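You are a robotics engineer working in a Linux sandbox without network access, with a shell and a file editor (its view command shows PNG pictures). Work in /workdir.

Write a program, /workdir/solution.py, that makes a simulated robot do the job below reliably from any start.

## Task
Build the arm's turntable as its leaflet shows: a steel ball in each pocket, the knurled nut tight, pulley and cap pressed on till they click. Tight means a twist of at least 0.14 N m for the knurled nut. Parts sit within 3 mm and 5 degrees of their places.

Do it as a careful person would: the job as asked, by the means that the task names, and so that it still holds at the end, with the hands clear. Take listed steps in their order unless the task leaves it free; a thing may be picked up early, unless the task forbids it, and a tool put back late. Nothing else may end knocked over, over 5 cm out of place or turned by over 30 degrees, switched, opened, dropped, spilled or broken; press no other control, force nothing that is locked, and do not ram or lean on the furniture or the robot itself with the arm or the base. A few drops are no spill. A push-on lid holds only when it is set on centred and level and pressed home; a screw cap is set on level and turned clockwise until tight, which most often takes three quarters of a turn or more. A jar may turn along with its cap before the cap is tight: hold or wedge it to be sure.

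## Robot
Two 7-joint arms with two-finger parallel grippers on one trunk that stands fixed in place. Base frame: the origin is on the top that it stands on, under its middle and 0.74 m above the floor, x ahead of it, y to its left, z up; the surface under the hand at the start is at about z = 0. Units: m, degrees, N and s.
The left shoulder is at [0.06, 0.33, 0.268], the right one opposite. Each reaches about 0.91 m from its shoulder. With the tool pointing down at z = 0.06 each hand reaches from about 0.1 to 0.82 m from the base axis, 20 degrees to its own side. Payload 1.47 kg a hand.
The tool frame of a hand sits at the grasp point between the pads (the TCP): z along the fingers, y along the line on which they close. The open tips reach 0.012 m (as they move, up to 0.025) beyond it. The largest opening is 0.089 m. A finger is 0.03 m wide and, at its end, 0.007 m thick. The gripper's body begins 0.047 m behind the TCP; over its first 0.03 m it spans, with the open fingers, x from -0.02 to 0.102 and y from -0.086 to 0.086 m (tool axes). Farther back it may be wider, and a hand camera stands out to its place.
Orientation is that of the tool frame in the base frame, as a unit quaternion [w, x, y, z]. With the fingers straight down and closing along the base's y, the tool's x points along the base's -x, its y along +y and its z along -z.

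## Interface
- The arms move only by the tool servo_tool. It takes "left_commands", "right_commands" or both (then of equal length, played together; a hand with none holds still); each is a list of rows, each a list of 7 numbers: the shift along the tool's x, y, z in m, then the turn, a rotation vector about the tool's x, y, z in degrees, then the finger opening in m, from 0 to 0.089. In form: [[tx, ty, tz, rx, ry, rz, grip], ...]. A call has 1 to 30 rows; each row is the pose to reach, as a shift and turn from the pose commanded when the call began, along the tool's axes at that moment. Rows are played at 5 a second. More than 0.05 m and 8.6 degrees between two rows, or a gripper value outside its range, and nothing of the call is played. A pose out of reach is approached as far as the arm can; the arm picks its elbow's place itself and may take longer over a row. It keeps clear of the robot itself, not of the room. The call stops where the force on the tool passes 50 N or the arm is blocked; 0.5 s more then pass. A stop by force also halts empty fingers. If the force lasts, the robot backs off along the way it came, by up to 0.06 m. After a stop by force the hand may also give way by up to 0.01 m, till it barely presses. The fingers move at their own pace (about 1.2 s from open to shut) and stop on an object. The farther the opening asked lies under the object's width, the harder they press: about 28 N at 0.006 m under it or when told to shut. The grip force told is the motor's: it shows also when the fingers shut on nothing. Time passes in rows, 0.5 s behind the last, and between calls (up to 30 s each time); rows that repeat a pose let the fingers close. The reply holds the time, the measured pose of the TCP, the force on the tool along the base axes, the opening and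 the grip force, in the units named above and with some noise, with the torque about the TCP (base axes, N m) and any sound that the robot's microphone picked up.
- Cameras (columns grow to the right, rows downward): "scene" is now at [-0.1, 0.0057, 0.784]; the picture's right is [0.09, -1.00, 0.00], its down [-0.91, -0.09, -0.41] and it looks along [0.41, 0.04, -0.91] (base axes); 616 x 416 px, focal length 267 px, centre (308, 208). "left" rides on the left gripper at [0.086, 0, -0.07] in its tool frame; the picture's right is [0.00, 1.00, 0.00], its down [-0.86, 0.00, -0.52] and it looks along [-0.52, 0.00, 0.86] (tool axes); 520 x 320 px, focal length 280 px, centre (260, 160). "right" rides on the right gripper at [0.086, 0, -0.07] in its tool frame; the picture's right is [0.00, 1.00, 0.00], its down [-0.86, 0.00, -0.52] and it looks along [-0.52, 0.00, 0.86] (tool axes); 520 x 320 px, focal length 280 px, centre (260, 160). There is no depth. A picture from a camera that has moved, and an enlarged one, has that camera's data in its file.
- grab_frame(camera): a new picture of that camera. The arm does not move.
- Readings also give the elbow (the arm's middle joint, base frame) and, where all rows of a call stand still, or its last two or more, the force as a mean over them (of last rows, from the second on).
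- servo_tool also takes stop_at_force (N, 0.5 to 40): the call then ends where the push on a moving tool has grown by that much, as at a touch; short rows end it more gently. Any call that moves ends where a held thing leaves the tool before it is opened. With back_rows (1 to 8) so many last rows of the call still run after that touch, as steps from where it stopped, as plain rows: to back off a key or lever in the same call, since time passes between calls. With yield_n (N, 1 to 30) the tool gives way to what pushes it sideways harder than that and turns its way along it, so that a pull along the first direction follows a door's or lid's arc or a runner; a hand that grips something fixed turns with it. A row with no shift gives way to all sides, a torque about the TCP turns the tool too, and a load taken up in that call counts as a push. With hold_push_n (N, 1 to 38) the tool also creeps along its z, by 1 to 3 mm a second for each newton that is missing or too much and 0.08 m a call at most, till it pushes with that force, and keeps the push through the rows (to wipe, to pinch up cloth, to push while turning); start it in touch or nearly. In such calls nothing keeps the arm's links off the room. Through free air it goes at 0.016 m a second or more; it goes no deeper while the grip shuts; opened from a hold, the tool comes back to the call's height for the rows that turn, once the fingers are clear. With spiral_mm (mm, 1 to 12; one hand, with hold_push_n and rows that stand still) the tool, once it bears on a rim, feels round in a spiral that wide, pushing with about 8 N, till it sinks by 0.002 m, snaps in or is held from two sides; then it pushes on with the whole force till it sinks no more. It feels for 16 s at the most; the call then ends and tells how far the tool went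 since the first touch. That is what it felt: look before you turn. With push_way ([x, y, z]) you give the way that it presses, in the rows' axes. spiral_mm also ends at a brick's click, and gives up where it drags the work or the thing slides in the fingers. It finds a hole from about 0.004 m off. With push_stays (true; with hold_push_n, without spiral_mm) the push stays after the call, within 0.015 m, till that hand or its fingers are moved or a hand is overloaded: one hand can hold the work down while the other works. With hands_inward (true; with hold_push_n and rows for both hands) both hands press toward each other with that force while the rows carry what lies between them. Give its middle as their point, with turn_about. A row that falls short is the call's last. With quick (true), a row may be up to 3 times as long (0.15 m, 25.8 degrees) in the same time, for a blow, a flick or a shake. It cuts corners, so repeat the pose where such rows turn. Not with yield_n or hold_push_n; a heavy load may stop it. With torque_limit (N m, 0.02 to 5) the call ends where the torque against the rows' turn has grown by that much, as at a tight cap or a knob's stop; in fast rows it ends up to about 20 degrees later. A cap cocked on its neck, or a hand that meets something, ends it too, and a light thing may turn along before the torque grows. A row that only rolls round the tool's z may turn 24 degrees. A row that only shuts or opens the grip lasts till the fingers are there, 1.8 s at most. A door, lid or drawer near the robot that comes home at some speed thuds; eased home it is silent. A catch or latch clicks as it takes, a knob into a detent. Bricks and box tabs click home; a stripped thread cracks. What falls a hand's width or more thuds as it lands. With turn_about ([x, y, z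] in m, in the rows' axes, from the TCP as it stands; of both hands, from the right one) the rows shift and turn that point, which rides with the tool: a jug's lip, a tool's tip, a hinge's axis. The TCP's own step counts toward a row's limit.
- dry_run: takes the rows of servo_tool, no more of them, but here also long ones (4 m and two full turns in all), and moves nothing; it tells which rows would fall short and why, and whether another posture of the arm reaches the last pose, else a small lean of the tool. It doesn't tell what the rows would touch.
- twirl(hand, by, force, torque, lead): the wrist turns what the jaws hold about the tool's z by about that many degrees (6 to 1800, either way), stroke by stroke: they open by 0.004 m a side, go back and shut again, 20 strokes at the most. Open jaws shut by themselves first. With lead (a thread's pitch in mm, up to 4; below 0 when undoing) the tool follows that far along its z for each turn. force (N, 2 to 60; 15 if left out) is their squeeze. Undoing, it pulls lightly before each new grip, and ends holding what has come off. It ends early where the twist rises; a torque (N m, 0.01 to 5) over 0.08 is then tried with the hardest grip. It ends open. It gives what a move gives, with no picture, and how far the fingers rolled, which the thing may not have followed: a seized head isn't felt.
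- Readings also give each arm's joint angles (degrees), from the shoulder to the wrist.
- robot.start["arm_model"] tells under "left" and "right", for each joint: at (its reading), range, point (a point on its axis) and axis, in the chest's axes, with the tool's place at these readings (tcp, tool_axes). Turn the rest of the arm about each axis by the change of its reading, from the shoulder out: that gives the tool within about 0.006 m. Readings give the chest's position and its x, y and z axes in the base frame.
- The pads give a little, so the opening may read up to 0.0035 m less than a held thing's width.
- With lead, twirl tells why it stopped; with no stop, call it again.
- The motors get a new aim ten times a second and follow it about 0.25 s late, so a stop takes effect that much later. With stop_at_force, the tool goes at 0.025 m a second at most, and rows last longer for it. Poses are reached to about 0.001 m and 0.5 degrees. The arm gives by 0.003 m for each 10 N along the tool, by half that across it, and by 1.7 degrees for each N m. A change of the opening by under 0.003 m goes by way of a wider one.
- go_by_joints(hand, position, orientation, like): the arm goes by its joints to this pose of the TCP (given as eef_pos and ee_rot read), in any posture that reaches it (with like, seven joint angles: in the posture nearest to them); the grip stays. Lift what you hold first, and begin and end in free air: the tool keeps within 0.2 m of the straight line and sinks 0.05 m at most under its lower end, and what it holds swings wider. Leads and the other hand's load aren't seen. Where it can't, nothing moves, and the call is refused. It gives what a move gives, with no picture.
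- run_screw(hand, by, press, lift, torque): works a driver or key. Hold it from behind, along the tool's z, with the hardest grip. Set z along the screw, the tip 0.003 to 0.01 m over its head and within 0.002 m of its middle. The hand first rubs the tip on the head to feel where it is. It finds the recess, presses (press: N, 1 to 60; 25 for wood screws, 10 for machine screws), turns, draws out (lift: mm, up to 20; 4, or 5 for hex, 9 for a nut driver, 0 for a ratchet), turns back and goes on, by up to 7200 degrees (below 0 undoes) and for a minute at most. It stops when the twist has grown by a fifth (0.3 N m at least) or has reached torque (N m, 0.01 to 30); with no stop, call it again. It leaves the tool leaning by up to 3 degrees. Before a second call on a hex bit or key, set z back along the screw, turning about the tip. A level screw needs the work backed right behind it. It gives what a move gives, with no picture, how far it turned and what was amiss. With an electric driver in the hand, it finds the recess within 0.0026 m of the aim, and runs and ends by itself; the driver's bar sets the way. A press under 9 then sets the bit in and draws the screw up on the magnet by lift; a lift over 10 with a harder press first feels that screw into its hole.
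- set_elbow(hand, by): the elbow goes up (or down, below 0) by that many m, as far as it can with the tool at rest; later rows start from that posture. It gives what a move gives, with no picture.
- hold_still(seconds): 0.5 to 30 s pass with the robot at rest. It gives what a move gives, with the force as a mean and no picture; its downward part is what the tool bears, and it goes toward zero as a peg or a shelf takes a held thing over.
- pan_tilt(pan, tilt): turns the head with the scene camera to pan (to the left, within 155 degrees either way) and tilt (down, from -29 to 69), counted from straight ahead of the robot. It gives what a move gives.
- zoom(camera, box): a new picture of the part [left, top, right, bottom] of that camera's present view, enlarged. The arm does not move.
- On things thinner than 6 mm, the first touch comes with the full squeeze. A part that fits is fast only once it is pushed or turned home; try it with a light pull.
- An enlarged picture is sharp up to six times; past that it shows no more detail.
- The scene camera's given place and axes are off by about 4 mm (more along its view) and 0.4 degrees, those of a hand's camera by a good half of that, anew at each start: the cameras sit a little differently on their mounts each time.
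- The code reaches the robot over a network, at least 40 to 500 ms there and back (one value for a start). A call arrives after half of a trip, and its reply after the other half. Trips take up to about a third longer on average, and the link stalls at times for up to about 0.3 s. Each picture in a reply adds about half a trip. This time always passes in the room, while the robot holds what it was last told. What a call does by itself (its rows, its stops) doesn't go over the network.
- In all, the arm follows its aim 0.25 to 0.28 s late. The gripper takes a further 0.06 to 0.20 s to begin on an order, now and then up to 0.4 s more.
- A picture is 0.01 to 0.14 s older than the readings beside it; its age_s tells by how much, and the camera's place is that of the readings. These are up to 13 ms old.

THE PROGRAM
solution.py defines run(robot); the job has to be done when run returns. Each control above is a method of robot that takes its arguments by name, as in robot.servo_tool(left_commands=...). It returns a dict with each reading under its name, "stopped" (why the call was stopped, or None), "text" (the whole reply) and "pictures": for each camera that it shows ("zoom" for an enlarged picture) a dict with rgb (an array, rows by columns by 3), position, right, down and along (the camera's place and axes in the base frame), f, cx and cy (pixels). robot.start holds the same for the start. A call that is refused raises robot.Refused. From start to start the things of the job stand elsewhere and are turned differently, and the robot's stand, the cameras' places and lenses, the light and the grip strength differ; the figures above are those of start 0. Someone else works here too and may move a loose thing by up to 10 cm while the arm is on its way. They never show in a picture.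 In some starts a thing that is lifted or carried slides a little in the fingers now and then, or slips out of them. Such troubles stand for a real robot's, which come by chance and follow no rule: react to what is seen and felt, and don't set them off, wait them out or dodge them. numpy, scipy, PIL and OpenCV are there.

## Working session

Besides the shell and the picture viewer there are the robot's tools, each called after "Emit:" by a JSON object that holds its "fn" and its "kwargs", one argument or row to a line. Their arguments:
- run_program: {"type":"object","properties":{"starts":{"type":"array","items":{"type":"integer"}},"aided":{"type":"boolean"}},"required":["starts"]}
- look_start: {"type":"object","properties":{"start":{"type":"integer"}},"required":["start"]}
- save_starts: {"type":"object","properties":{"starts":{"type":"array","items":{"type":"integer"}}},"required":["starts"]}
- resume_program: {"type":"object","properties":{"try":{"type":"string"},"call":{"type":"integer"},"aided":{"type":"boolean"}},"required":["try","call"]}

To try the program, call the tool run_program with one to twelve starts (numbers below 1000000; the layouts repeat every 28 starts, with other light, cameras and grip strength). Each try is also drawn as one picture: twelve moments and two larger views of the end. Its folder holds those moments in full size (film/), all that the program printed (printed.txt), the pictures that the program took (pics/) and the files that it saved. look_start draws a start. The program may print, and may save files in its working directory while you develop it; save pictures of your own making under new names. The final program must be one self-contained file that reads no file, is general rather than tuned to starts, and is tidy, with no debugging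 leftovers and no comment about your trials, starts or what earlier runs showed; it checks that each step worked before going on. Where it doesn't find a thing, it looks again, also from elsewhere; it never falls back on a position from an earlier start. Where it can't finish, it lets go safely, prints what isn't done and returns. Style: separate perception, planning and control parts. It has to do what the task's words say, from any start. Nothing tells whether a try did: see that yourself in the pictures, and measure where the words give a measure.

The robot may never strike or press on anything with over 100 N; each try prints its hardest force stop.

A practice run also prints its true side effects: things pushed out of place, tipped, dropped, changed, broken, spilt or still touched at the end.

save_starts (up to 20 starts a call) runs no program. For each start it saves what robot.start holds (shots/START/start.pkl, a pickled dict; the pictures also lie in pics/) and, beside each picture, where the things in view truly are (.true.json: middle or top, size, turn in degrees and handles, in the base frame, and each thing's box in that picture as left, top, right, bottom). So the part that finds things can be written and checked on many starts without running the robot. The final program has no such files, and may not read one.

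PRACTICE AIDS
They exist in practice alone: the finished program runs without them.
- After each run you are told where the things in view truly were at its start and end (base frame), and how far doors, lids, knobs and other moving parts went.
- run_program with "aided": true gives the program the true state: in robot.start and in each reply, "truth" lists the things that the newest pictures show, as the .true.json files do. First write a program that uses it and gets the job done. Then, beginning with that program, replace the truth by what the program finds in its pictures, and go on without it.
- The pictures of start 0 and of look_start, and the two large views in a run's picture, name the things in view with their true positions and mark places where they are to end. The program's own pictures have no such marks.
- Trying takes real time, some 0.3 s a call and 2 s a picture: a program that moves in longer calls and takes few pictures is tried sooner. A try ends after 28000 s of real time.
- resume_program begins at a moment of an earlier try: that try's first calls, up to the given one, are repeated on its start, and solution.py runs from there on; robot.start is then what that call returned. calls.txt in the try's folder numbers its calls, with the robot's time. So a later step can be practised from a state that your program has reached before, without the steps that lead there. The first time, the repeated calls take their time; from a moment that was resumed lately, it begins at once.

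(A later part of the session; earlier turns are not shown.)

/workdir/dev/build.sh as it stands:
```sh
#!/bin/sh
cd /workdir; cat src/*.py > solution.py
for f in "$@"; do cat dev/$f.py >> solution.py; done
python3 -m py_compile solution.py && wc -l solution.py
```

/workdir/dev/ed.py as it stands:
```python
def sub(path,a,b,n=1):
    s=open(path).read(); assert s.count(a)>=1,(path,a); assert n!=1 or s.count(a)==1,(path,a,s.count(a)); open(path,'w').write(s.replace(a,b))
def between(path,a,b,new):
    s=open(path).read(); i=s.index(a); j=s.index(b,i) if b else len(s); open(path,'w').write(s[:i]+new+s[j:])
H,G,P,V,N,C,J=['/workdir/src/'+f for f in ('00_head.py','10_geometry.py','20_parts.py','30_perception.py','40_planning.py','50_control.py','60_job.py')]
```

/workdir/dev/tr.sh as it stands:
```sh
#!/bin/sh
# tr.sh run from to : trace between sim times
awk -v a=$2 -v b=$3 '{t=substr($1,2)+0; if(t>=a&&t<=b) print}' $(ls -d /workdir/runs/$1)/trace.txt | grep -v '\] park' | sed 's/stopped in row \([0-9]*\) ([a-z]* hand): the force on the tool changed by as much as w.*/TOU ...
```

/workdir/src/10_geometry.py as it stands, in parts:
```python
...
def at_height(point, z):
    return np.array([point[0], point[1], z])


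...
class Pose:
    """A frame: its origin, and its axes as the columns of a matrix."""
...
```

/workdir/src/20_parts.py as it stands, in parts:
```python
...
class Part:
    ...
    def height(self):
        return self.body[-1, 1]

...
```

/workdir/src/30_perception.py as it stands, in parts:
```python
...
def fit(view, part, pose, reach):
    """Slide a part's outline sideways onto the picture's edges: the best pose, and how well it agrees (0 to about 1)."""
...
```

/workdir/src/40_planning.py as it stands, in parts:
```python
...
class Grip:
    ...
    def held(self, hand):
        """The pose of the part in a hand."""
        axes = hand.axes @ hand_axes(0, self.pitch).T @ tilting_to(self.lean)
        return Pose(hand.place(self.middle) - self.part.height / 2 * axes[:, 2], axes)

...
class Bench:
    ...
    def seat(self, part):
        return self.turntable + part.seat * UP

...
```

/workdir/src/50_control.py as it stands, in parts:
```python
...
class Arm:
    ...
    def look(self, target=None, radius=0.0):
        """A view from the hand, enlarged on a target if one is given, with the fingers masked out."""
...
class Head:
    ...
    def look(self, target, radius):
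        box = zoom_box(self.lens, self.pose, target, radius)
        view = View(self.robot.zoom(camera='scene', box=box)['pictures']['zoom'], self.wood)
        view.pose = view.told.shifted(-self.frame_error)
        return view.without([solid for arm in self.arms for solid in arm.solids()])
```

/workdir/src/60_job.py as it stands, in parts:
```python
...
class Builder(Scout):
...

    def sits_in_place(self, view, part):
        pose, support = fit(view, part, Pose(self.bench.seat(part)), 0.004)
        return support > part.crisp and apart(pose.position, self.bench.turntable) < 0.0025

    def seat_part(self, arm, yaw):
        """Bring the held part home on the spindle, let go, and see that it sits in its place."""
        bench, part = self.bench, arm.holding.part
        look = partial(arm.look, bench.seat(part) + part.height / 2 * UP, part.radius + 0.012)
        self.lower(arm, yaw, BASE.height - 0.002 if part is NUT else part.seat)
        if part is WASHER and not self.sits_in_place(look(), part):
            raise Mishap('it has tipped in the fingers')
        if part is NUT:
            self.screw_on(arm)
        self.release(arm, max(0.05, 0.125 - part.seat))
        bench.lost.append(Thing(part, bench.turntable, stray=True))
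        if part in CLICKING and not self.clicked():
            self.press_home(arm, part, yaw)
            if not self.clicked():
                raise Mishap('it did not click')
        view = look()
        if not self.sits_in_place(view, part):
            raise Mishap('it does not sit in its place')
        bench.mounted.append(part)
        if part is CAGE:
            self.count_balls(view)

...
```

View /workdir/runs/027_start65/film.png

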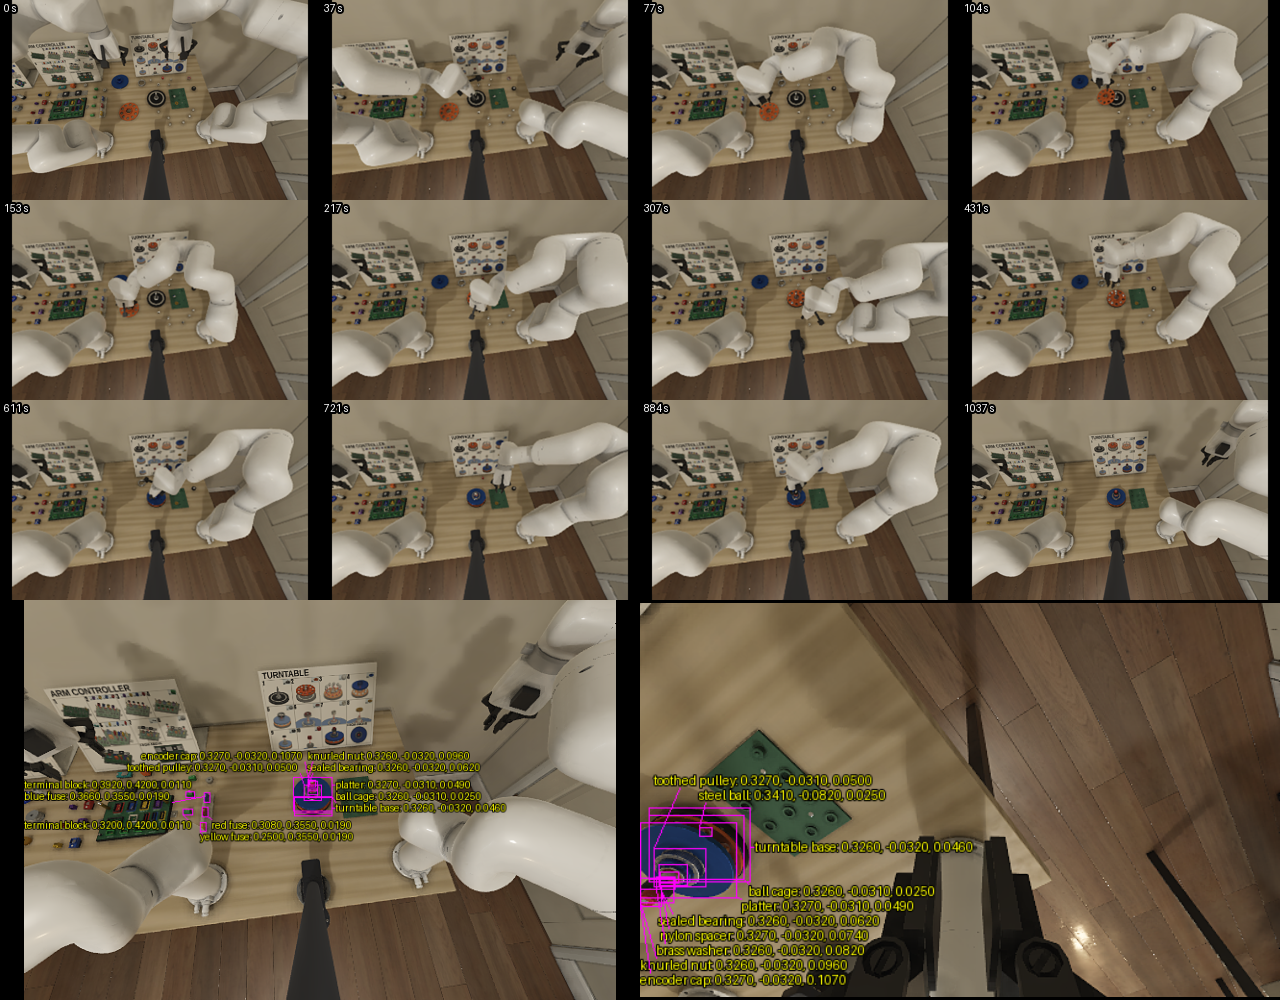

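```bash
cd /workdir; dev/tr.sh 027_start65 1005 1040 230 | grep -vE 'go_by|plan_grasp| pic '; echo; dev/tr.sh 027_start58 940 960 230 | grep -vE 'go_by|plan_grasp| pic '; echo; grep -h "snap" runs/027_*/trace.txt | cut -c1-170
```

```text
[1007s c461]   servo r 21 {'stop_at_force': 3} [511.5,-105.3,28.9] [0,0] F [0.5,0,0.1] o 29.4 0.1 
[1008s c462]   servo r 1  [511.4,-105.3,29] [0,0] F [-0.9,0,0.1] o 19.6 18.3 
[1008s c463]   fit encoder cap at [511.8,-105.6,-0.2] shift [0.4,0.2] support 1.2 err[-0.2,-0.6,-0.2] z0 tilt0
[1008s c463]   inspect_grip ([-0.6,0.2,22.8],'was',[-0.2,0,22.8])
[1011s c465]   servo r 9 {'stop_at_force': 12} [510.6,-105.7,64.9] [0,0] F [-0.2,-1,-0.3] o 19.6 18 
[1011s c465] bring_over_spindle right
[1016s c467]   servo r 18  [326.3,-33.5,149] [15,-0] F [-0.5,-1,0.7] o 19.6 18.2 
[1016s c468]   fit platter at [326,-32.1,35] shift [-0.5,0] support 1.82 err[-1,-1.1,0] z0.035 tilt0
[1017s c469]   servo r 2  [326.4,-33.5,148.9] [15,-0] F [-0.3,0.1,-0.1] o 19.6 18.2 
[1017s c470]   fit encoder cap at [326.8,-33.9,119.6] shift [0,-0] support 1.49 err[-0.2,-0.9,-0.4] z0.12 tilt0
[1017s c470]   inspect_grip ([-0.6,0.2,22.8],'was',[-0.6,0.2,22.8])
[1017s c470] seat_part right 
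[1021s c471]   servo r 12 {'stop_at_force': 6} [326.4,-31.7,128.9] [15,-0] F [-1.7,-0.9,1.2] o 19.6 17.6 TOUCH row 12
[1022s c472]   servo r 1  [326.4,-31.6,128.9] [15,-0] F [-1,0.3,0.6] o 26.8 0 
[1023s c473]   servo r 4  [327.3,-31.8,178.3] [15,-0] F [0.2,-0.4,0.4] o 26.8 0 
[1025s c474]   servo r 1  [327.2,-31.8,178.2] [15,-0] F [-0.5,-0.4,0.3] o 0.1 22.3 
[1026s c475]   servo r 4  [325.2,-30.4,147.9] [15,0] F [0,0.7,-0.7] o 0.1 22.5 
[1029s c476]   servo r 14 {'stop_at_force': 15} [325.7,-31.1,137.8] [15,0] F [-0.3,-1.3,0.8] o 0.1 22.2 heard: snap TOUCH row 11
[1030s c477]   servo r 4  [326.5,-31.2,185.9] [15,-0] F [0.3,-0.7,1.2] o 0.1 22.2 
[1030s c478]   fit encoder cap at [327.4,-32.2,98.5] shift [1.2,0] support 1.41 err[0.4,-0.2,-1.5] z0.1 tilt0
[1030s c478] PRINT The turntable is built.
[1030s c478] clear_hands
[1032s c479]   servo r 1  [326.5,-31.2,185.7] [15,-0] F [-0.2,0.8,0.7] o 8.1 0 
[1032s c479] clear_hands
[1033s c480]   servo r 1  [326.5,-31.2,185.7] [15,-0] F [-0.2,-0.6,-0.1] o 14.5 0.1 
[1037s c481] real 2013.1987855434418 cpu 182.657378712 MB 226.56

[944s c402]   servo r 20  [322.3,-21.4,148.8] [75,0] F [1,-0.3,0] o 19.5 27.6 
[944s c403]   fit platter at [323.3,-21.6,35] shift [-0.5,-0.2] support 1.76 err[0.3,-1.6,0] z0.035 tilt0
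[945s c404]   servo r 2  [322.5,-21.7,149.8] [75,0] F [-0.7,0.1,-0.5] o 19.5 28.1 
[945s c405]   fit encoder cap at [323.5,-21.5,121.5] shift [-0,0] support 1.42 err[0.5,-1.5,-0.5] z0.122 tilt0
[945s c405]   inspect_grip ([-0.5,0,22.4],'was',[-0.6,0,22.4])
[945s c405] seat_part right 
[949s c406]   servo r 13 {'stop_at_force': 6} [323,-21.3,128.1] [75,0] F [-1.2,-0.7,1.5] o 19.5 28.1 TOUCH row 13
[950s c407]   servo r 1  [322.8,-22.3,128.2] [75,0] F [0.7,-0.1,-0.6] o 26.9 0 
[952s c408]   servo r 4  [323.7,-22.7,179.8] [75,0] F [0,0.4,0.2] o 26.9 0.1 
[953s c409]   servo r 1  [323.8,-22.6,179.7] [75,0] F [0,-0.4,-0.3] o 0.2 22.5 
[955s c410]   servo r 4  [322.9,-22,149.3] [75,0] F [-0.2,-0.9,0.4] o 0.2 22.9 
[958s c411]   servo r 14 {'stop_at_force': 15} [322.8,-20.6,136.8] [75,0] F [-0.8,0.3,1.6] o 0.2 21.8 heard: snap TOUCH row 11
[960s c412]   servo r 4  [323.1,-24.3,185.1] [75,0] F [0.6,0.5,0.4] o 0.2 22.2 
[960s c413]   fit encoder cap at [323.7,-21.1,98.5] shift [0.1,0.5] support 1.32 err[0.7,-1.1,-0.5] z0.099 tilt0
[960s c413] PRINT The turntable is built.
[960s c413] clear_hands

[658s c284]   servo r 1  [336.6, 39.6, 67.4] [15.0, 0.0] F [0.5, 0.2, -0.4] o 65.6 0.1 heard: snap
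[1158s c460]   servo r 14 {'stop_at_force': 15} [334.2, 38.5, 136.7] [30.0, 0.0] F [-0.4, -0.2, 2.1] o 0.1 22.3 heard: snap stopped in row 11 (right hand): the force on t
[592s c282]   servo r 3 {'stop_at_force': 6} [322.6, -19.5, 67.5] [90.0, 0.0] F [-0.7, 0.7, 1.9] o 58.1 24.3 heard: snap
[958s c411]   servo r 14 {'stop_at_force': 15} [322.8, -20.6, 136.8] [75.0, 0.0] F [-0.8, 0.3, 1.6] o 0.2 21.8 heard: snap stopped in row 11 (right hand): the force on th
[608s c285]   servo r 14 {'stop_at_force': 15} [180.9, 10.9, 79.8] [-90.0, -0.0] F [0.1, -0.9, 3.1] o 49.3 0.5 heard: snap stopped in row 10 (right hand): the force on th
[1114s c465]   servo r 14 {'stop_at_force': 15} [181.1, 11.3, 136.8] [165.0, -0.0] F [-0.3, 0.0, 0.1] o 0.0 18.3 heard: snap stopped in row 10 (right hand): the force on 
[614s c316]   servo l 3 {'stop_at_force': 6} [262.0, -34.3, 67.1] [30.0, -0.0] F [-0.3, 1.4, 3.9] o 59.1 23.3 heard: snap
[1029s c481]   servo l 5 {'hold_push_n': 8, 'spiral_mm': 2} [265.0, -27.5, 126.3] [-120.0, 0.0] F [-0.9, -0.5, -0.8] o 19.5 24.5 the left tool went since the first touch:
[598s c285]   servo l 3 {'stop_at_force': 6} [305.1, -24.6, 67.5] [0.0, -0.0] F [0.3, 2.2, 2.8] o 58.8 13.8 heard: snap
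[1229s c555]   servo r 5 {'hold_push_n': 8, 'spiral_mm': 2} [302.7, -19.5, 128.4] [-60.0, 30.0] F [-0.4, -0.7, 0.7] o 20.0 13.5 the right tool went since the first touch:
[648s c332]   servo r 3 {'stop_at_force': 6} [326.5, -30.8, 67.8] [-75.0, 0.0] F [-0.1, 0.5, 4.8] o 58.1 16.4 heard: snap
[1029s c476]   servo r 14 {'stop_at_force': 15} [325.7, -31.1, 137.8] [15.0, 0.0] F [-0.3, -1.3, 0.8] o 0.1 22.2 heard: snap stopped in row 11 (right hand): the force on 
[652s c346]   servo r 3 {'stop_at_force': 6} [315.0, -408.3, 69.1] [-45.0, 0.0] F [0.0, 0.0, 2.7] o 58.8 16.5 heard: snap
[1021s c484]   servo r 5 {'hold_push_n': 8, 'spiral_mm': 2} [314.5, -407.4, 127.1] [90.0, 0.0] F [0.0, 0.0, 0.5] o 19.6 16.4 the right tool went since the first touch: [-
[691s c347]   servo r 3 {'stop_at_force': 6} [361.9, -438.0, 68.1] [30.0, -0.0] F [0.7, 0.4, 0.6] o 58.3 22.0 heard: snap stopped in row 3 (right hand): the force on the 
[1096s c505]   servo r 14 {'stop_at_force': 15} [363.9, -437.6, 136.7] [75.0, -0.0] F [-1.1, -0.3, 1.5] o 0.1 21.6 heard: snap stopped in row 11 (right hand): the force o
```

```bash
cd /workdir; dev/tr.sh 027_start62 175 196 230 | grep -vE 'go_by| pic '; echo; dev/tr.sh 027_start62 312 330 230 | grep -vE 'go_by| pic '
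```

```text
[176s c89]   servo r 10 {'stop_at_force': 3} [299.3,-12.1,54.5] [-150,0] F [-0.7,-0.2,-0.9] o 19 19 
[177s c90]   servo r 1  [299.2,-12.1,54.5] [-150,0] F [0,0.4,-1.1] o 25.6 0.1 
[179s c91]   servo r 6  [300.8,-12.1,139.2] [-150,-0] F [-0.9,-0.5,-0.7] o 25.6 0 
[179s c91]   plan_grasp ('left',[123.5,0.5,0],(165,21,0,[6.4,0,21.2],3.12,0.36))
[179s c91]   plan_grasp ('right',[123.5,0.5,0],(165,21,0,[6.4,0,21.2],3.03,0.36))
[179s c91] grasp right steel ball
[179s c91]   plan_grasp ('right',[123.5,0.5,0],(165,21,0,[6.4,0,21.2],3.03,0.36))
[186s c93]   servo r 1  [163.2,-10.1,134.5] [165,21] F [-0.6,-0.8,-0.1] o 28.5 0 
[186s c94]   detect []
[186s c94]   fit steel ball at [124.3,0.9,0] shift [0.8,0.4] support 0.69 err[0.3,-1.1,0] z0 tilt0
[186s c94]   plan_grasp ('right',[124.3,0.9,0],(165,21,0,[6.4,0,21.2],2.9,0.39))
[190s c95]   servo r 4  [138.9,-1.3,69.4] [165,21] F [-0.2,-0.4,0.3] o 28.5 0 
[190s c96]   fit steel ball at [124.4,0.5,0] shift [0.1,-0.3] support 1.15 err[0.4,-1.5,0] z0 tilt0
[194s c98]   servo r 20 {'stop_at_force': 3} [133.9,-1.3,53.6] [165,21] F [-0.7,0.7,0.6] o 28.5 0 TOUCH row 10
[194s c98] PRINT steel ball: the fingers met something on the way down
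[194s c98] clear_hands
[195s c99]   servo r 1  [133.9,-1.3,53.5] [165,21] F [-0.3,-0.4,-0.4] o 35.6 0 
[196s c101]   servo r 3  [149.1,-5.1,102.3] [165,21] F [-0.3,0.6,-0.5] o 35.6 0 
[196s c101]   plan_grasp ('left',[308.5,100.5,0],(75,0,0,[0,0,20.8],0.54,0))
[196s c101]   plan_grasp ('right',[308.5,100.5,0],(150,0,0,[0,0,20.8],0.15,0))
[196s c101] grasp right steel ball
[196s c101]   plan_grasp ('right',[308.5,100.5,0],(150,0,0,[0,0,20.8],0.15,0))

[313s c158]   servo r 1  [166.8,-139.2,133.9] [-135,21] F [-0.3,-0.6,-0.6] o 29.4 0 
[313s c159]   detect [('ball',138,-169,0.92)]
[313s c159]   fit steel ball at [139.7,-168.5,0] shift [2.2,0] support 0.24 err[0.7,-0.5,0] z0 tilt0
[313s c159]   plan_grasp ('right',[137.5,-168.5,0],(225,21,0,[6.4,0,21.2],1.79,0.05))
[319s c160]   servo r 3  [149.4,-160.8,72.9] [-135,21] F [-0.3,-0.6,-0.4] o 29.4 0.1 
[320s c161]   servo r 2  [149.2,-155.5,67.4] [-135,21] F [0.5,0,0.3] o 29.4 0 
[320s c162]   fit steel ball at [140.4,-167.9,0] shift [2.9,0.6] support 0.61 err[1.4,0.1,0] z0 tilt0
[320s c162]   plan_grasp ('right',[140.4,-167.9,0],(225,21,0,[6.4,0,21.2],1.82,0.22))
[324s c163]   servo r 2  [151.2,-154.4,66.5] [-135,21] F [-0.7,0.2,0.5] o 29.4 0 
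[324s c164]   fit steel ball at [139.9,-168.1,0] shift [-0.5,-0.2] support 0.63 err[0.9,-0.1,0] z0 tilt0
[329s c166]   servo r 21 {'stop_at_force': 3} [139.8,-163.1,28.6] [-135,21] F [0.7,0.4,1.2] o 29.4 0.1 TOUCH row 21
[329s c166] PRINT steel ball: the fingers met something on the way down
[329s c166] clear_hands
[330s c167]   servo r 1  [139.8,-163.1,28.5] [-135,21] F [-0.1,-0.5,0] o 36.4 0 
```

```bash
cd /workdir; grep -nE "PRINT|RECOGNISE|grasp (left|right)|set_down|look_round|look_for_stray|survey|put_right" runs/027_start63/trace.txt | sed -n '/washer/,$p' | cut -c1-200 | head -40; echo; grep -nE "PRINT|RECOGNISE|grasp (left|right)|set_down|look_round|look_for_stray|survey|put_right" runs/027_start65/trace.txt | grep -v "steel ball"| cut -c1-200 | head -30
```

```text
576:[764s c371] grasp right washer
595:[788s c383] set_down right
600:[791s c386] PRINT washer: the right arm was stopped in row 1 (right hand): the held thing left the tool; the commanded pose is now the measured one
604:[794s c389] look_round 
620:[811s c403]   RECOGNISE washer 5 pics to 110 0.04 ([353.0, -173.0, 2.0], 'tilt', 0, 'score', 1.11, '') TRUE ([353.0, -173.0, 6.0], 0)
623:[811s c403] grasp right washer
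643:[848s c417] set_down right
653:[864s c423] grasp right washer
683:[895s c443] PRINT washer: it has tipped in the fingers
686:[898s c445] set_down right
696:[914s c451] grasp right washer
717:[940s c467] PRINT washer: the right arm was stopped in row 10 (right hand): the held thing left the tool; the commanded pose is now the measured one
721:[943s c470] look_round 
736:[958s c482]   RECOGNISE washer 5 pics to 130 0.04 ([302.0, 84.0, 2.0], 'tilt', 0, 'score', 1.14, '') TRUE ([301.0, 84.0, 2.0], 0)
739:[958s c482] grasp right washer
775:[1005s c504] grasp right knurled nut
810:[1185s c528] survey
824:[1188s c535] look_round  
830:[1195s c537] grasp right encoder cap
863:[1232s c558] PRINT The turntable is built.

43:[42s c27] survey
59:[46s c34] grasp right ball cage
83:[94s c51] PRINT ball cage: the right arm was stopped in row 6 (right hand): the held thing left the tool; the commanded pose is now the measured one
87:[97s c54] look_round 
102:[112s c66]   RECOGNISE ball cage 5 pics to 29 0.04 ([348.0, 43.0, 20.0], 'tilt', 11, 'score', 1.16, 'stray') TRUE ([349.0, 44.0, 22.0], 12)
103:[112s c66] put_right ball cage
106:[112s c66] grasp right ball cage
116:[138s c75] set_down right
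127:[156s c82] grasp right ball cage
396:[506s c265] survey
443:[556s c292] grasp right platter
478:[615s c314] grasp right pulley
512:[651s c335] grasp right bearing
546:[686s c356] grasp right spacer
579:[716s c376] grasp right washer
598:[741s c388] set_down right
603:[746s c391] PRINT washer: the right arm was stopped in row 15 (right hand): the held thing left the tool; the commanded pose is now the measured one
607:[749s c394] look_round 
623:[763s c408]   RECOGNISE washer 5 pics to 108 0.04 ([390.0, -94.0, 2.0], 'tilt', 0, 'score', 1.15, '') TRUE ([390.0, -93.0, 2.0], 0)
626:[763s c408] grasp right washer
661:[802s c429] grasp right knurled nut
698:[991s c453] grasp right encoder cap
734:[1030s c478] PRINT The turntable is built.
```

```bash
cd /workdir; grep -E "plan_grasp \('(left|right)',\[12[34]\.[0-9], ?[01]" runs/027_start62/trace.txt | tail -8 | cut -c1-150;  grep -E "plan_grasp \('(left|right)', ?\[12[2-5]\.[0-9], -?[0-3]\.|plan_grasp \('(left|right)', ?\[1(39|40)\.[0-9], -16" runs/027_start62/trace.txt | cut -c1-150 | tail -22; dev/tr.sh 027_start60 830 850 330 | grep -E "REFUSED|plan_grasp|grasp"
```

```text
[179s c91]   plan_grasp ('left', [123.5, 0.5, 0.0], (165, 21, 0, [6.4, 0.0, 21.2], 3.12, 0.36))
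[179s c91]   plan_grasp ('right', [123.5, 0.5, 0.0], (165, 21, 0, [6.4, 0.0, 21.2], 3.03, 0.36))
[179s c91]   plan_grasp ('right', [123.5, 0.5, 0.0], (165, 21, 0, [6.4, 0.0, 21.2], 3.03, 0.36))
[186s c94]   plan_grasp ('right', [124.3, 0.9, 0.0], (165, 21, 0, [6.4, 0.0, 21.2], 2.9, 0.39))
[320s c162]   plan_grasp ('right', [140.4, -167.9, 0.0], (225, 21, 0, [6.4, 0.0, 21.2], 1.82, 0.22))
[448s c231]   plan_grasp ('left', [139.9, -168.1, 0.0], (255, 0, 0, [-8.0, 0.0, 20.8], 5.36, 0.0))
[448s c231]   plan_grasp ('right', [139.9, -168.1, 0.0], (90, -21, 0, [-6.4, 0.0, 21.2], 2.08, 0.0))
[448s c231]   plan_grasp ('right', [139.9, -168.1, 0.0], (90, -21, 0, [-6.4, 0.0, 21.2], 2.08, 0.0))
[460s c234]   plan_grasp ('right', [139.7, -167.9, 0.0], (90, -21, 0, [-6.4, 0.0, 21.2], 1.97, 0.0))
[494s c258]   plan_grasp ('left', [123.0, 1.0, 0.0], (225, 21, 0, [6.4, 0.0, 21.2], 4.71, 0.42))
[494s c258]   plan_grasp ('right', [123.0, 1.0, 0.0], (240, 30, 0, [6.2, 0.0, 22.2], 3.5, 0.11))
[494s c258]   plan_grasp ('left', [123.0, 1.0, 0.0], (225, 21, 0, [6.4, 0.0, 21.2], 4.71, 0.42))
[516s c261]   plan_grasp ('left', [124.2, 1.0, 0.0], (225, 21, 0, [6.4, 0.0, 21.2], 4.08, 0.37))
[838s c396] REFUSED go_by_joints it found no way there; nothing moved {'hand': 'left','position': [0.18350345228912385,-0.20579379599092887,0.13868021456406887],'orientation': [-5.372390353118788e-07,0.9238823459047689,-0.3826766401606692,7.443934717087698e-07],'like': [77.08341720974983,20.38943506592011,-0.07085346473100589,10
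[840s c397]   plan_grasp ('left',[183.5,-205.8,0],(165,0,0,[0,0,17.7],5.75,0))
[840s c397]   plan_grasp ('right',[183.5,-205.8,0],(210,21,0,[5.5,0,18.3],3.99,0))
[840s c397] grasp right knurled nut
[848s c398]   plan_grasp ('right',[183.5,-205.8,0],(210,21,0,[5.5,0,18.3],3.99,0))
```

```bash
cd /workdir; dev/tr.sh 027_start63 775 960 170 | grep -vE 'go_by| pic |detect|triang|dry' | head -75
```

```text
[777s c376]   servo r 4  [359.2,-184,68.5] [105,21] F [0.4,0,-0.7] o 32.1 0.1 
[777s c377]   fit washer at [357.1,-172,4] shift [0,-0.4] support 1.23 err[1.1,-1,0] z0.004 tilt0
[782s c379]   servo r 21 {'stop_at_force': 3} [356.1,-171.2,33] [105,21] F [-0.3,-0.5,0.2] o 32.1 0.1 TOUCH row 21
[784s c380]   servo r 1  [356.6,-171.3,33.5] [105,21] F [-0.2,0,-0.2] o 25.4 13.1 
[784s c381]   fit washer at [356.9,-171,3.9] shift [1.2,0.3] support 0.98 err[0.9,0,-0.1] z0.004 tilt1
[784s c381]   inspect_grip ([9.4,0.3,26.5],'was',[10.5,0,26.1])
[788s c383]   servo r 8 {'stop_at_force': 12} [356.4,-171.8,64] [105,21] F [0.4,0.6,0.2] o 18.5 0 
[788s c383] set_down right
[788s c384]   plan_grasp ('left',[450,-74.6,0],(90,0,0,[0,0,23.1],0.89,0.43))
[788s c384]   plan_grasp ('right',[450,-74.6,0],(90,0,0,[0,0,23.1],0.82,0.43))
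[791s c386]   servo r 10  [356.5,-171.6,63.9] [105,21] F [0.7,-0.1,-0.3] o 18.5 0.2 stopped in row 1 (right hand): the held thing left the tool; the commanded pose is now
[791s c386] PRINT washer: the right arm was stopped in row 1 (right hand): the held thing left the tool; the commanded pose is now the measured one
[791s c386] clear_hands
[792s c387]   servo r 1  [356.5,-171.7,63.9] [105,21] F [-1.4,0.7,0.4] o 25.6 0.2 
[794s c389]   servo r 3  [360,-189.2,110] [105,21] F [0.3,-0.2,0.3] o 25.6 0.1 
[794s c389] look_round 
[796s c391]   servo r 2  [359,-190.9,133.5] [105,21] F [-0.5,-0.4,0.2] o 25.6 0.1 
[798s c393] look_over washer 
[811s c403]   RECOGNISE washer 5 pics to 110 0.04 ([353,-173,2],'tilt',0,'score',1.11,'') TRUE ([353,-173,6],0)
[811s c403]   plan_grasp ('left',[353.3,-172.6,0],(90,-21,0,[-10.7,0,24.3],13.34,1.08))
[811s c403]   plan_grasp ('right',[353.3,-172.6,0],(90,30,0,[10.8,0,24.7],7.12,0.72))
[811s c403] grasp right washer
[811s c403]   plan_grasp ('right',[353.3,-172.6,0],(90,30,0,[10.8,0,24.7],7.12,0.72))
[830s c405]   servo r 1  [353.4,-231,123.7] [90,30] F [0.6,0.4,0] o 32.5 0.1 
[830s c406]   fit washer at [353.3,-173.3,4] shift [0,-1.6] support 0.7 err[0.3,-0.3,0] z0.004 tilt0
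[830s c406]   plan_grasp ('right',[353.3,-173.3,4],(165,30,0,[10.8,0,24.7],5.91,0.7))
[833s c408]   servo r 2  [352.5,-231.7,133.7] [90,30] F [-1,0,0.1] o 32.5 0.1 
[837s c410]   servo r 4  [374.1,-179.9,67.9] [165,30] F [0.1,0.4,-0.1] o 32.5 0.2 
[837s c411]   fit washer at [353.5,-172.6,4] shift [0.2,0.6] support 1.08 err[0.5,0.4,0] z0.004 tilt0
[843s c413]   servo r 21 {'stop_at_force': 3} [356.2,-174,33] [165,30] F [0,-0.2,1.8] o 32.5 0 TOUCH row 21
[845s c414]   servo r 1  [356.6,-174,33.4] [165,30] F [-0.3,-0.3,-0.3] o 25.2 13.4 
[845s c415]   fit washer at [352.5,-172.6,3.9] shift [0.7,0.2] support 1.1 err[-0.5,0.4,-0.1] z0.004 tilt0
[845s c415]   inspect_grip ([9.4,0.2,26.9],'was',[10,-0,26.5])
[848s c417]   servo r 8 {'stop_at_force': 12} [358.2,-174.2,65.2] [165,30] F [-0.3,-1,-1] o 25.2 13.2 
[848s c417] set_down right
[848s c418]   plan_grasp ('left',[450,-74.6,0],(90,0,0,[0,0,23.1],0.89,0.43))
[848s c418]   plan_grasp ('right',[450,-74.6,0],(270,0,0,[0,0,23.1],0.91,0.43))
[856s c420]   servo r 21  [447.5,-79.1,63.5] [75,30] F [-0.6,0.5,0.3] o 25.2 13.8 
[861s c421]   servo r 19 {'stop_at_force': 3} [447.3,-79.8,29.2] [75,30] F [-0.9,0.6,0.7] o 25.2 13.4 TOUCH row 19
[862s c422]   servo r 1  [447.3,-79.8,29.1] [75,30] F [-0.5,0.2,0.5] o 32.6 0.2 
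[864s c423]   servo r 4  [447.3,-79.4,79.6] [75,30] F [0.1,-0.2,0.2] o 32.6 0 
[864s c423]   plan_grasp ('left',[450,-74.6,0],(90,0,0,[0,0,23.1],0.89,0.43))
[864s c423]   plan_grasp ('right',[450,-74.6,0],(90,0,0,[0,0,23.1],0.83,0.43))
[864s c423] grasp right washer
[864s c423]   plan_grasp ('right',[450,-74.6,0],(90,0,0,[0,0,23.1],0.83,0.43))
[867s c425]   servo r 3  [445.8,-80,135.3] [75,30] F [0.1,0.1,0.1] o 32.6 0 
[870s c427]   servo r 1  [450,-74.8,135.3] [90,-0] F [0.4,-1.1,0.2] o 32.6 0.1 
[870s c428]   fit washer at [448.5,-75.8,0] shift [-0.5,-0.1] support 0.63 err[0.5,0.2,0] z0 tilt0
[870s c428]   plan_grasp ('right',[448.5,-75.8,0],(90,0,0,[0,0,23.1],0.62,0.43))
[873s c429]   servo r 4  [447.3,-76,64.8] [90,-0] F [0.3,-0.3,-0.7] o 32.6 0.1 
[873s c430]   fit washer at [449,-75.9,0] shift [0.6,-0.1] support 1.06 err[1,0.1,0] z0 tilt0
[879s c432]   servo r 21 {'stop_at_force': 3} [449,-75.2,25.1] [90,-0] F [-1.1,0.2,0.9] o 32.6 0 TOUCH row 21
[881s c433]   servo r 1  [449.3,-75.2,25.4] [90,-0] F [-0.6,0,0.3] o 25.9 13.8 
[881s c434]   fit washer at [449.4,-75.3,-0.4] shift [0.4,-0] support 0.89 err[0.4,0.7,-0.4] z0 tilt0
[881s c434]   inspect_grip ([0.2,-0,24.2],'was',[0.6,0,24.2])
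[885s c436]   servo r 9 {'stop_at_force': 12} [448.3,-75.9,60.5] [90,-0] F [0.2,0.6,1.7] o 25.9 13.7 
[885s c436] bring_over_spindle right
[889s c438]   servo r 15  [304.9,-25.1,131.4] [135,-0] F [0.1,-0.4,0] o 25.9 14.1 
[889s c439]   fit platter at [306.3,-24.8,35] shift [-0.6,-0.2] support 1.83 err[1.3,-0.8,0] z0.035 tilt0
[891s c440]   servo r 2  [305,-25,131.4] [135,-0] F [-0.3,0.2,-1.2] o 25.9 13.4 
[891s c441]   fit washer at [305.8,-25.4,105.8] shift [0,0.1] support 1.09 err[0.8,-0.4,-0.2] z0.106 tilt0
[891s c441]   inspect_grip ([0.2,0,24.2],'was',[0.2,-0,24.2])
[891s c441] seat_part right 
[895s c442]   servo r 14 {'stop_at_force': 4} [304.8,-24.5,107.4] [135,-0] F [-0.3,1.9,0.4] o 25.9 13.2 TOUCH row 13
[895s c443]   fit washer at [304.2,-23,80] shift [-2.4,1.7] support 0.62 err[-0.8,2,-2] z0.082 tilt1
[895s c443] PRINT washer: it has tipped in the fingers
[895s c443] clear_hands
[898s c445]   servo r 8 {'stop_at_force': 12} [304.9,-25.1,135.7] [135,-0] F [0.4,0.6,0.5] o 25.9 14 
[898s c445] set_down right
[898s c446]   plan_grasp ('left',[300,125.3,0],(210,0,0,[0,0,23.1],0.92,0.43))
[898s c446]   plan_grasp ('right',[300,125.3,0],(120,0,0,[0,0,23.1],0.69,0.43))
[906s c448]   servo r 16  [300.4,124.8,61.6] [165,0] F [-0.2,-0.7,-0.5] o 25.9 13.7 
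[911s c449]   servo r 20 {'stop_at_force': 3} [299.7,125.4,25.5] [165,0] F [-0.5,0,0.7] o 25.9 14.3 TOUCH row 20
[912s c450]   servo r 1  [299.6,125.4,25.5] [165,0] F [-0.5,0.3,-0.1] o 33.1 0 
[914s c451]   servo r 4  [299.6,124.1,74.6] [165,0] F [0.7,0,-0.4] o 33.1 0 
```

```bash
cd /workdir; cat dev/drop.py; cat > dev/e_w.py <<'EOF'
from ed import *
sub(J,'''    def sits_in_place(self, view, part):
        pose, support = fit(view, part, Pose(self.bench.seat(part)), 0.004)
''','''    def sits_level(self, view, part, height):
        """Whether a view shows a part level and centred on the spindle at a height."""
        pose, support = fit(view, part, Pose(at_height(self.bench.turntable, height)), 0.004)
''')
sub(J,"not self.sits_in_place(look(), part):","not self.sits_level(look(), part, arm.holding.held(arm.pose).position[2]):")
sub(J,"not self.sits_in_place(view, part):","not self.sits_level(view, part, part.seat):")
EOF
cd dev; python3 e_w.py; cd ..; grep -h -B3 "held thing left" runs/02[1-47]_*/trace.txt | grep -E "held thing left" | grep servo | cut -c1-140
```

```text
# ======== dev: inject drops on the way to the turntable to practise recovery
_D=dict(todo={},rng=None,bench=None)
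_binit=Bench.__init__
SEED=0
CHANCE={'ball cage':0.15,'steel ball':0.4,'platter':0.15,'pulley':0.3,'bearing':0.3,'spacer':0.4,'washer':0.3,'knurled nut':0.5,'encoder cap':0.7}
def _bi2(s,m):
    _binit(s,m); _D['bench']=s; r=_D['rng']=np.random.default_rng(int(abs(m[0]*1e6+m[1]*1e7))+SEED)
    _D['todo']={k:r.random()<p for k,p in CHANCE.items()}; _w('PLAN',[k for k in CHANCE if _D['todo'][k]])
Bench.__init__=_bi2
_move=Arm.move
def _mv(s,*poses,step=0.035):
    b,rng=_D['bench'],_D['rng']
    if s.holding and _D['todo'].get(s.holding.part.name):
        P=s.holding.part; aims=s.rows(poses,step); d=np.array([apart(s.holding.held(a).position,b.turntable) for a in aims])
        if d[-1]<(0.07 if P is BALL else 0.01) and len(aims)>4 and d[0]>0.08 and (P is not BALL or rng.random()<0.3):
            want=rng.uniform(0,0.13); k=int(np.argmax(d<=max(want,d[-1]+1e-6)))
            _D['todo'][P.name]=False
            s.play(aims[:max(k-2,1)]); rest=(aims+aims[-1:]*6)[max(k-2,1):][:6]
            s.grip_order=min(P.width+0.012,WIDEST); s.play(rest); s.look(b.turntable+0.04*UP,0.3)
            T=[t for t in _S['truth'] if t['name']==_NAMES.get(P.name,P.name)]
            _w('DROP',P.name,round(want*1000),[(_r(np.array(t['centre'])-b.turntable,n=0),t['tilt']) for t in T if P is not BALL or abs(apart(t['centre'],b.turntable)-0.052)>0.003 and apart(t['centre'],b.turntable)<0.2])
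            raise Mishap('DROP')
    _move(s,*poses,step=step)
Arm.move=_mv
[591s c287]   servo r 4  [438.7, -5.1, 62.8] [-30.0, -0.0] F [-0.5, -0.5, 0.9] o 24.8 0.0 stopped in row 4 (right hand): the held thing left
[517s c289]   servo r 13  [306.7, -405.5, 136.0] [-57.0, -21.0] F [0.1, 0.6, -0.6] o 25.3 0.1 stopped in row 12 (right hand): the held thing
[654s c342]   servo r 9 {'stop_at_force': 12} [320.4, -218.7, 37.6] [-180.0, 30.0] F [0.1, 0.0, -0.9] o 17.3 0.0 stopped in row 3 (right han
[102s c50]   servo r 18  [236.1, -240.3, 70.4] [-144.0, 21.0] F [-0.4, -0.6, 1.0] o 37.3 0.1 stopped in row 9 (right hand): the held thing l
[690s c328]   servo r 18  [228.0, -12.2, 135.5] [-135.0, 30.0] F [0.4, -0.6, 0.3] o 18.3 0.1 stopped in row 18 (right hand): the held thing 
[791s c386]   servo r 10  [356.5, -171.6, 63.9] [105.0, 21.0] F [0.7, -0.1, -0.3] o 18.5 0.2 stopped in row 1 (right hand): the held thing l
[940s c467]   servo r 15  [304.0, 44.1, 94.5] [164.0, -0.0] F [1.2, 0.6, 1.6] o 18.8 0.1 stopped in row 10 (right hand): the held thing left
[94s c51]   servo r 8  [343.9, 30.9, 141.1] [165.0, 0.0] F [-0.3, 0.7, -0.3] o 36.8 0.1 stopped in row 6 (right hand): the held thing left t
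[746s c391]   servo r 18  [426.9, -66.8, 69.6] [101.0, -21.0] F [-0.6, 0.2, 0.0] o 18.4 0.1 stopped in row 15 (right hand): the held thing l
```

```bash
cd /workdir; rm -rf dev/src_027; cp -r src dev/src_027; dev/build.sh trace drop
```

```text
2162 solution.py
```

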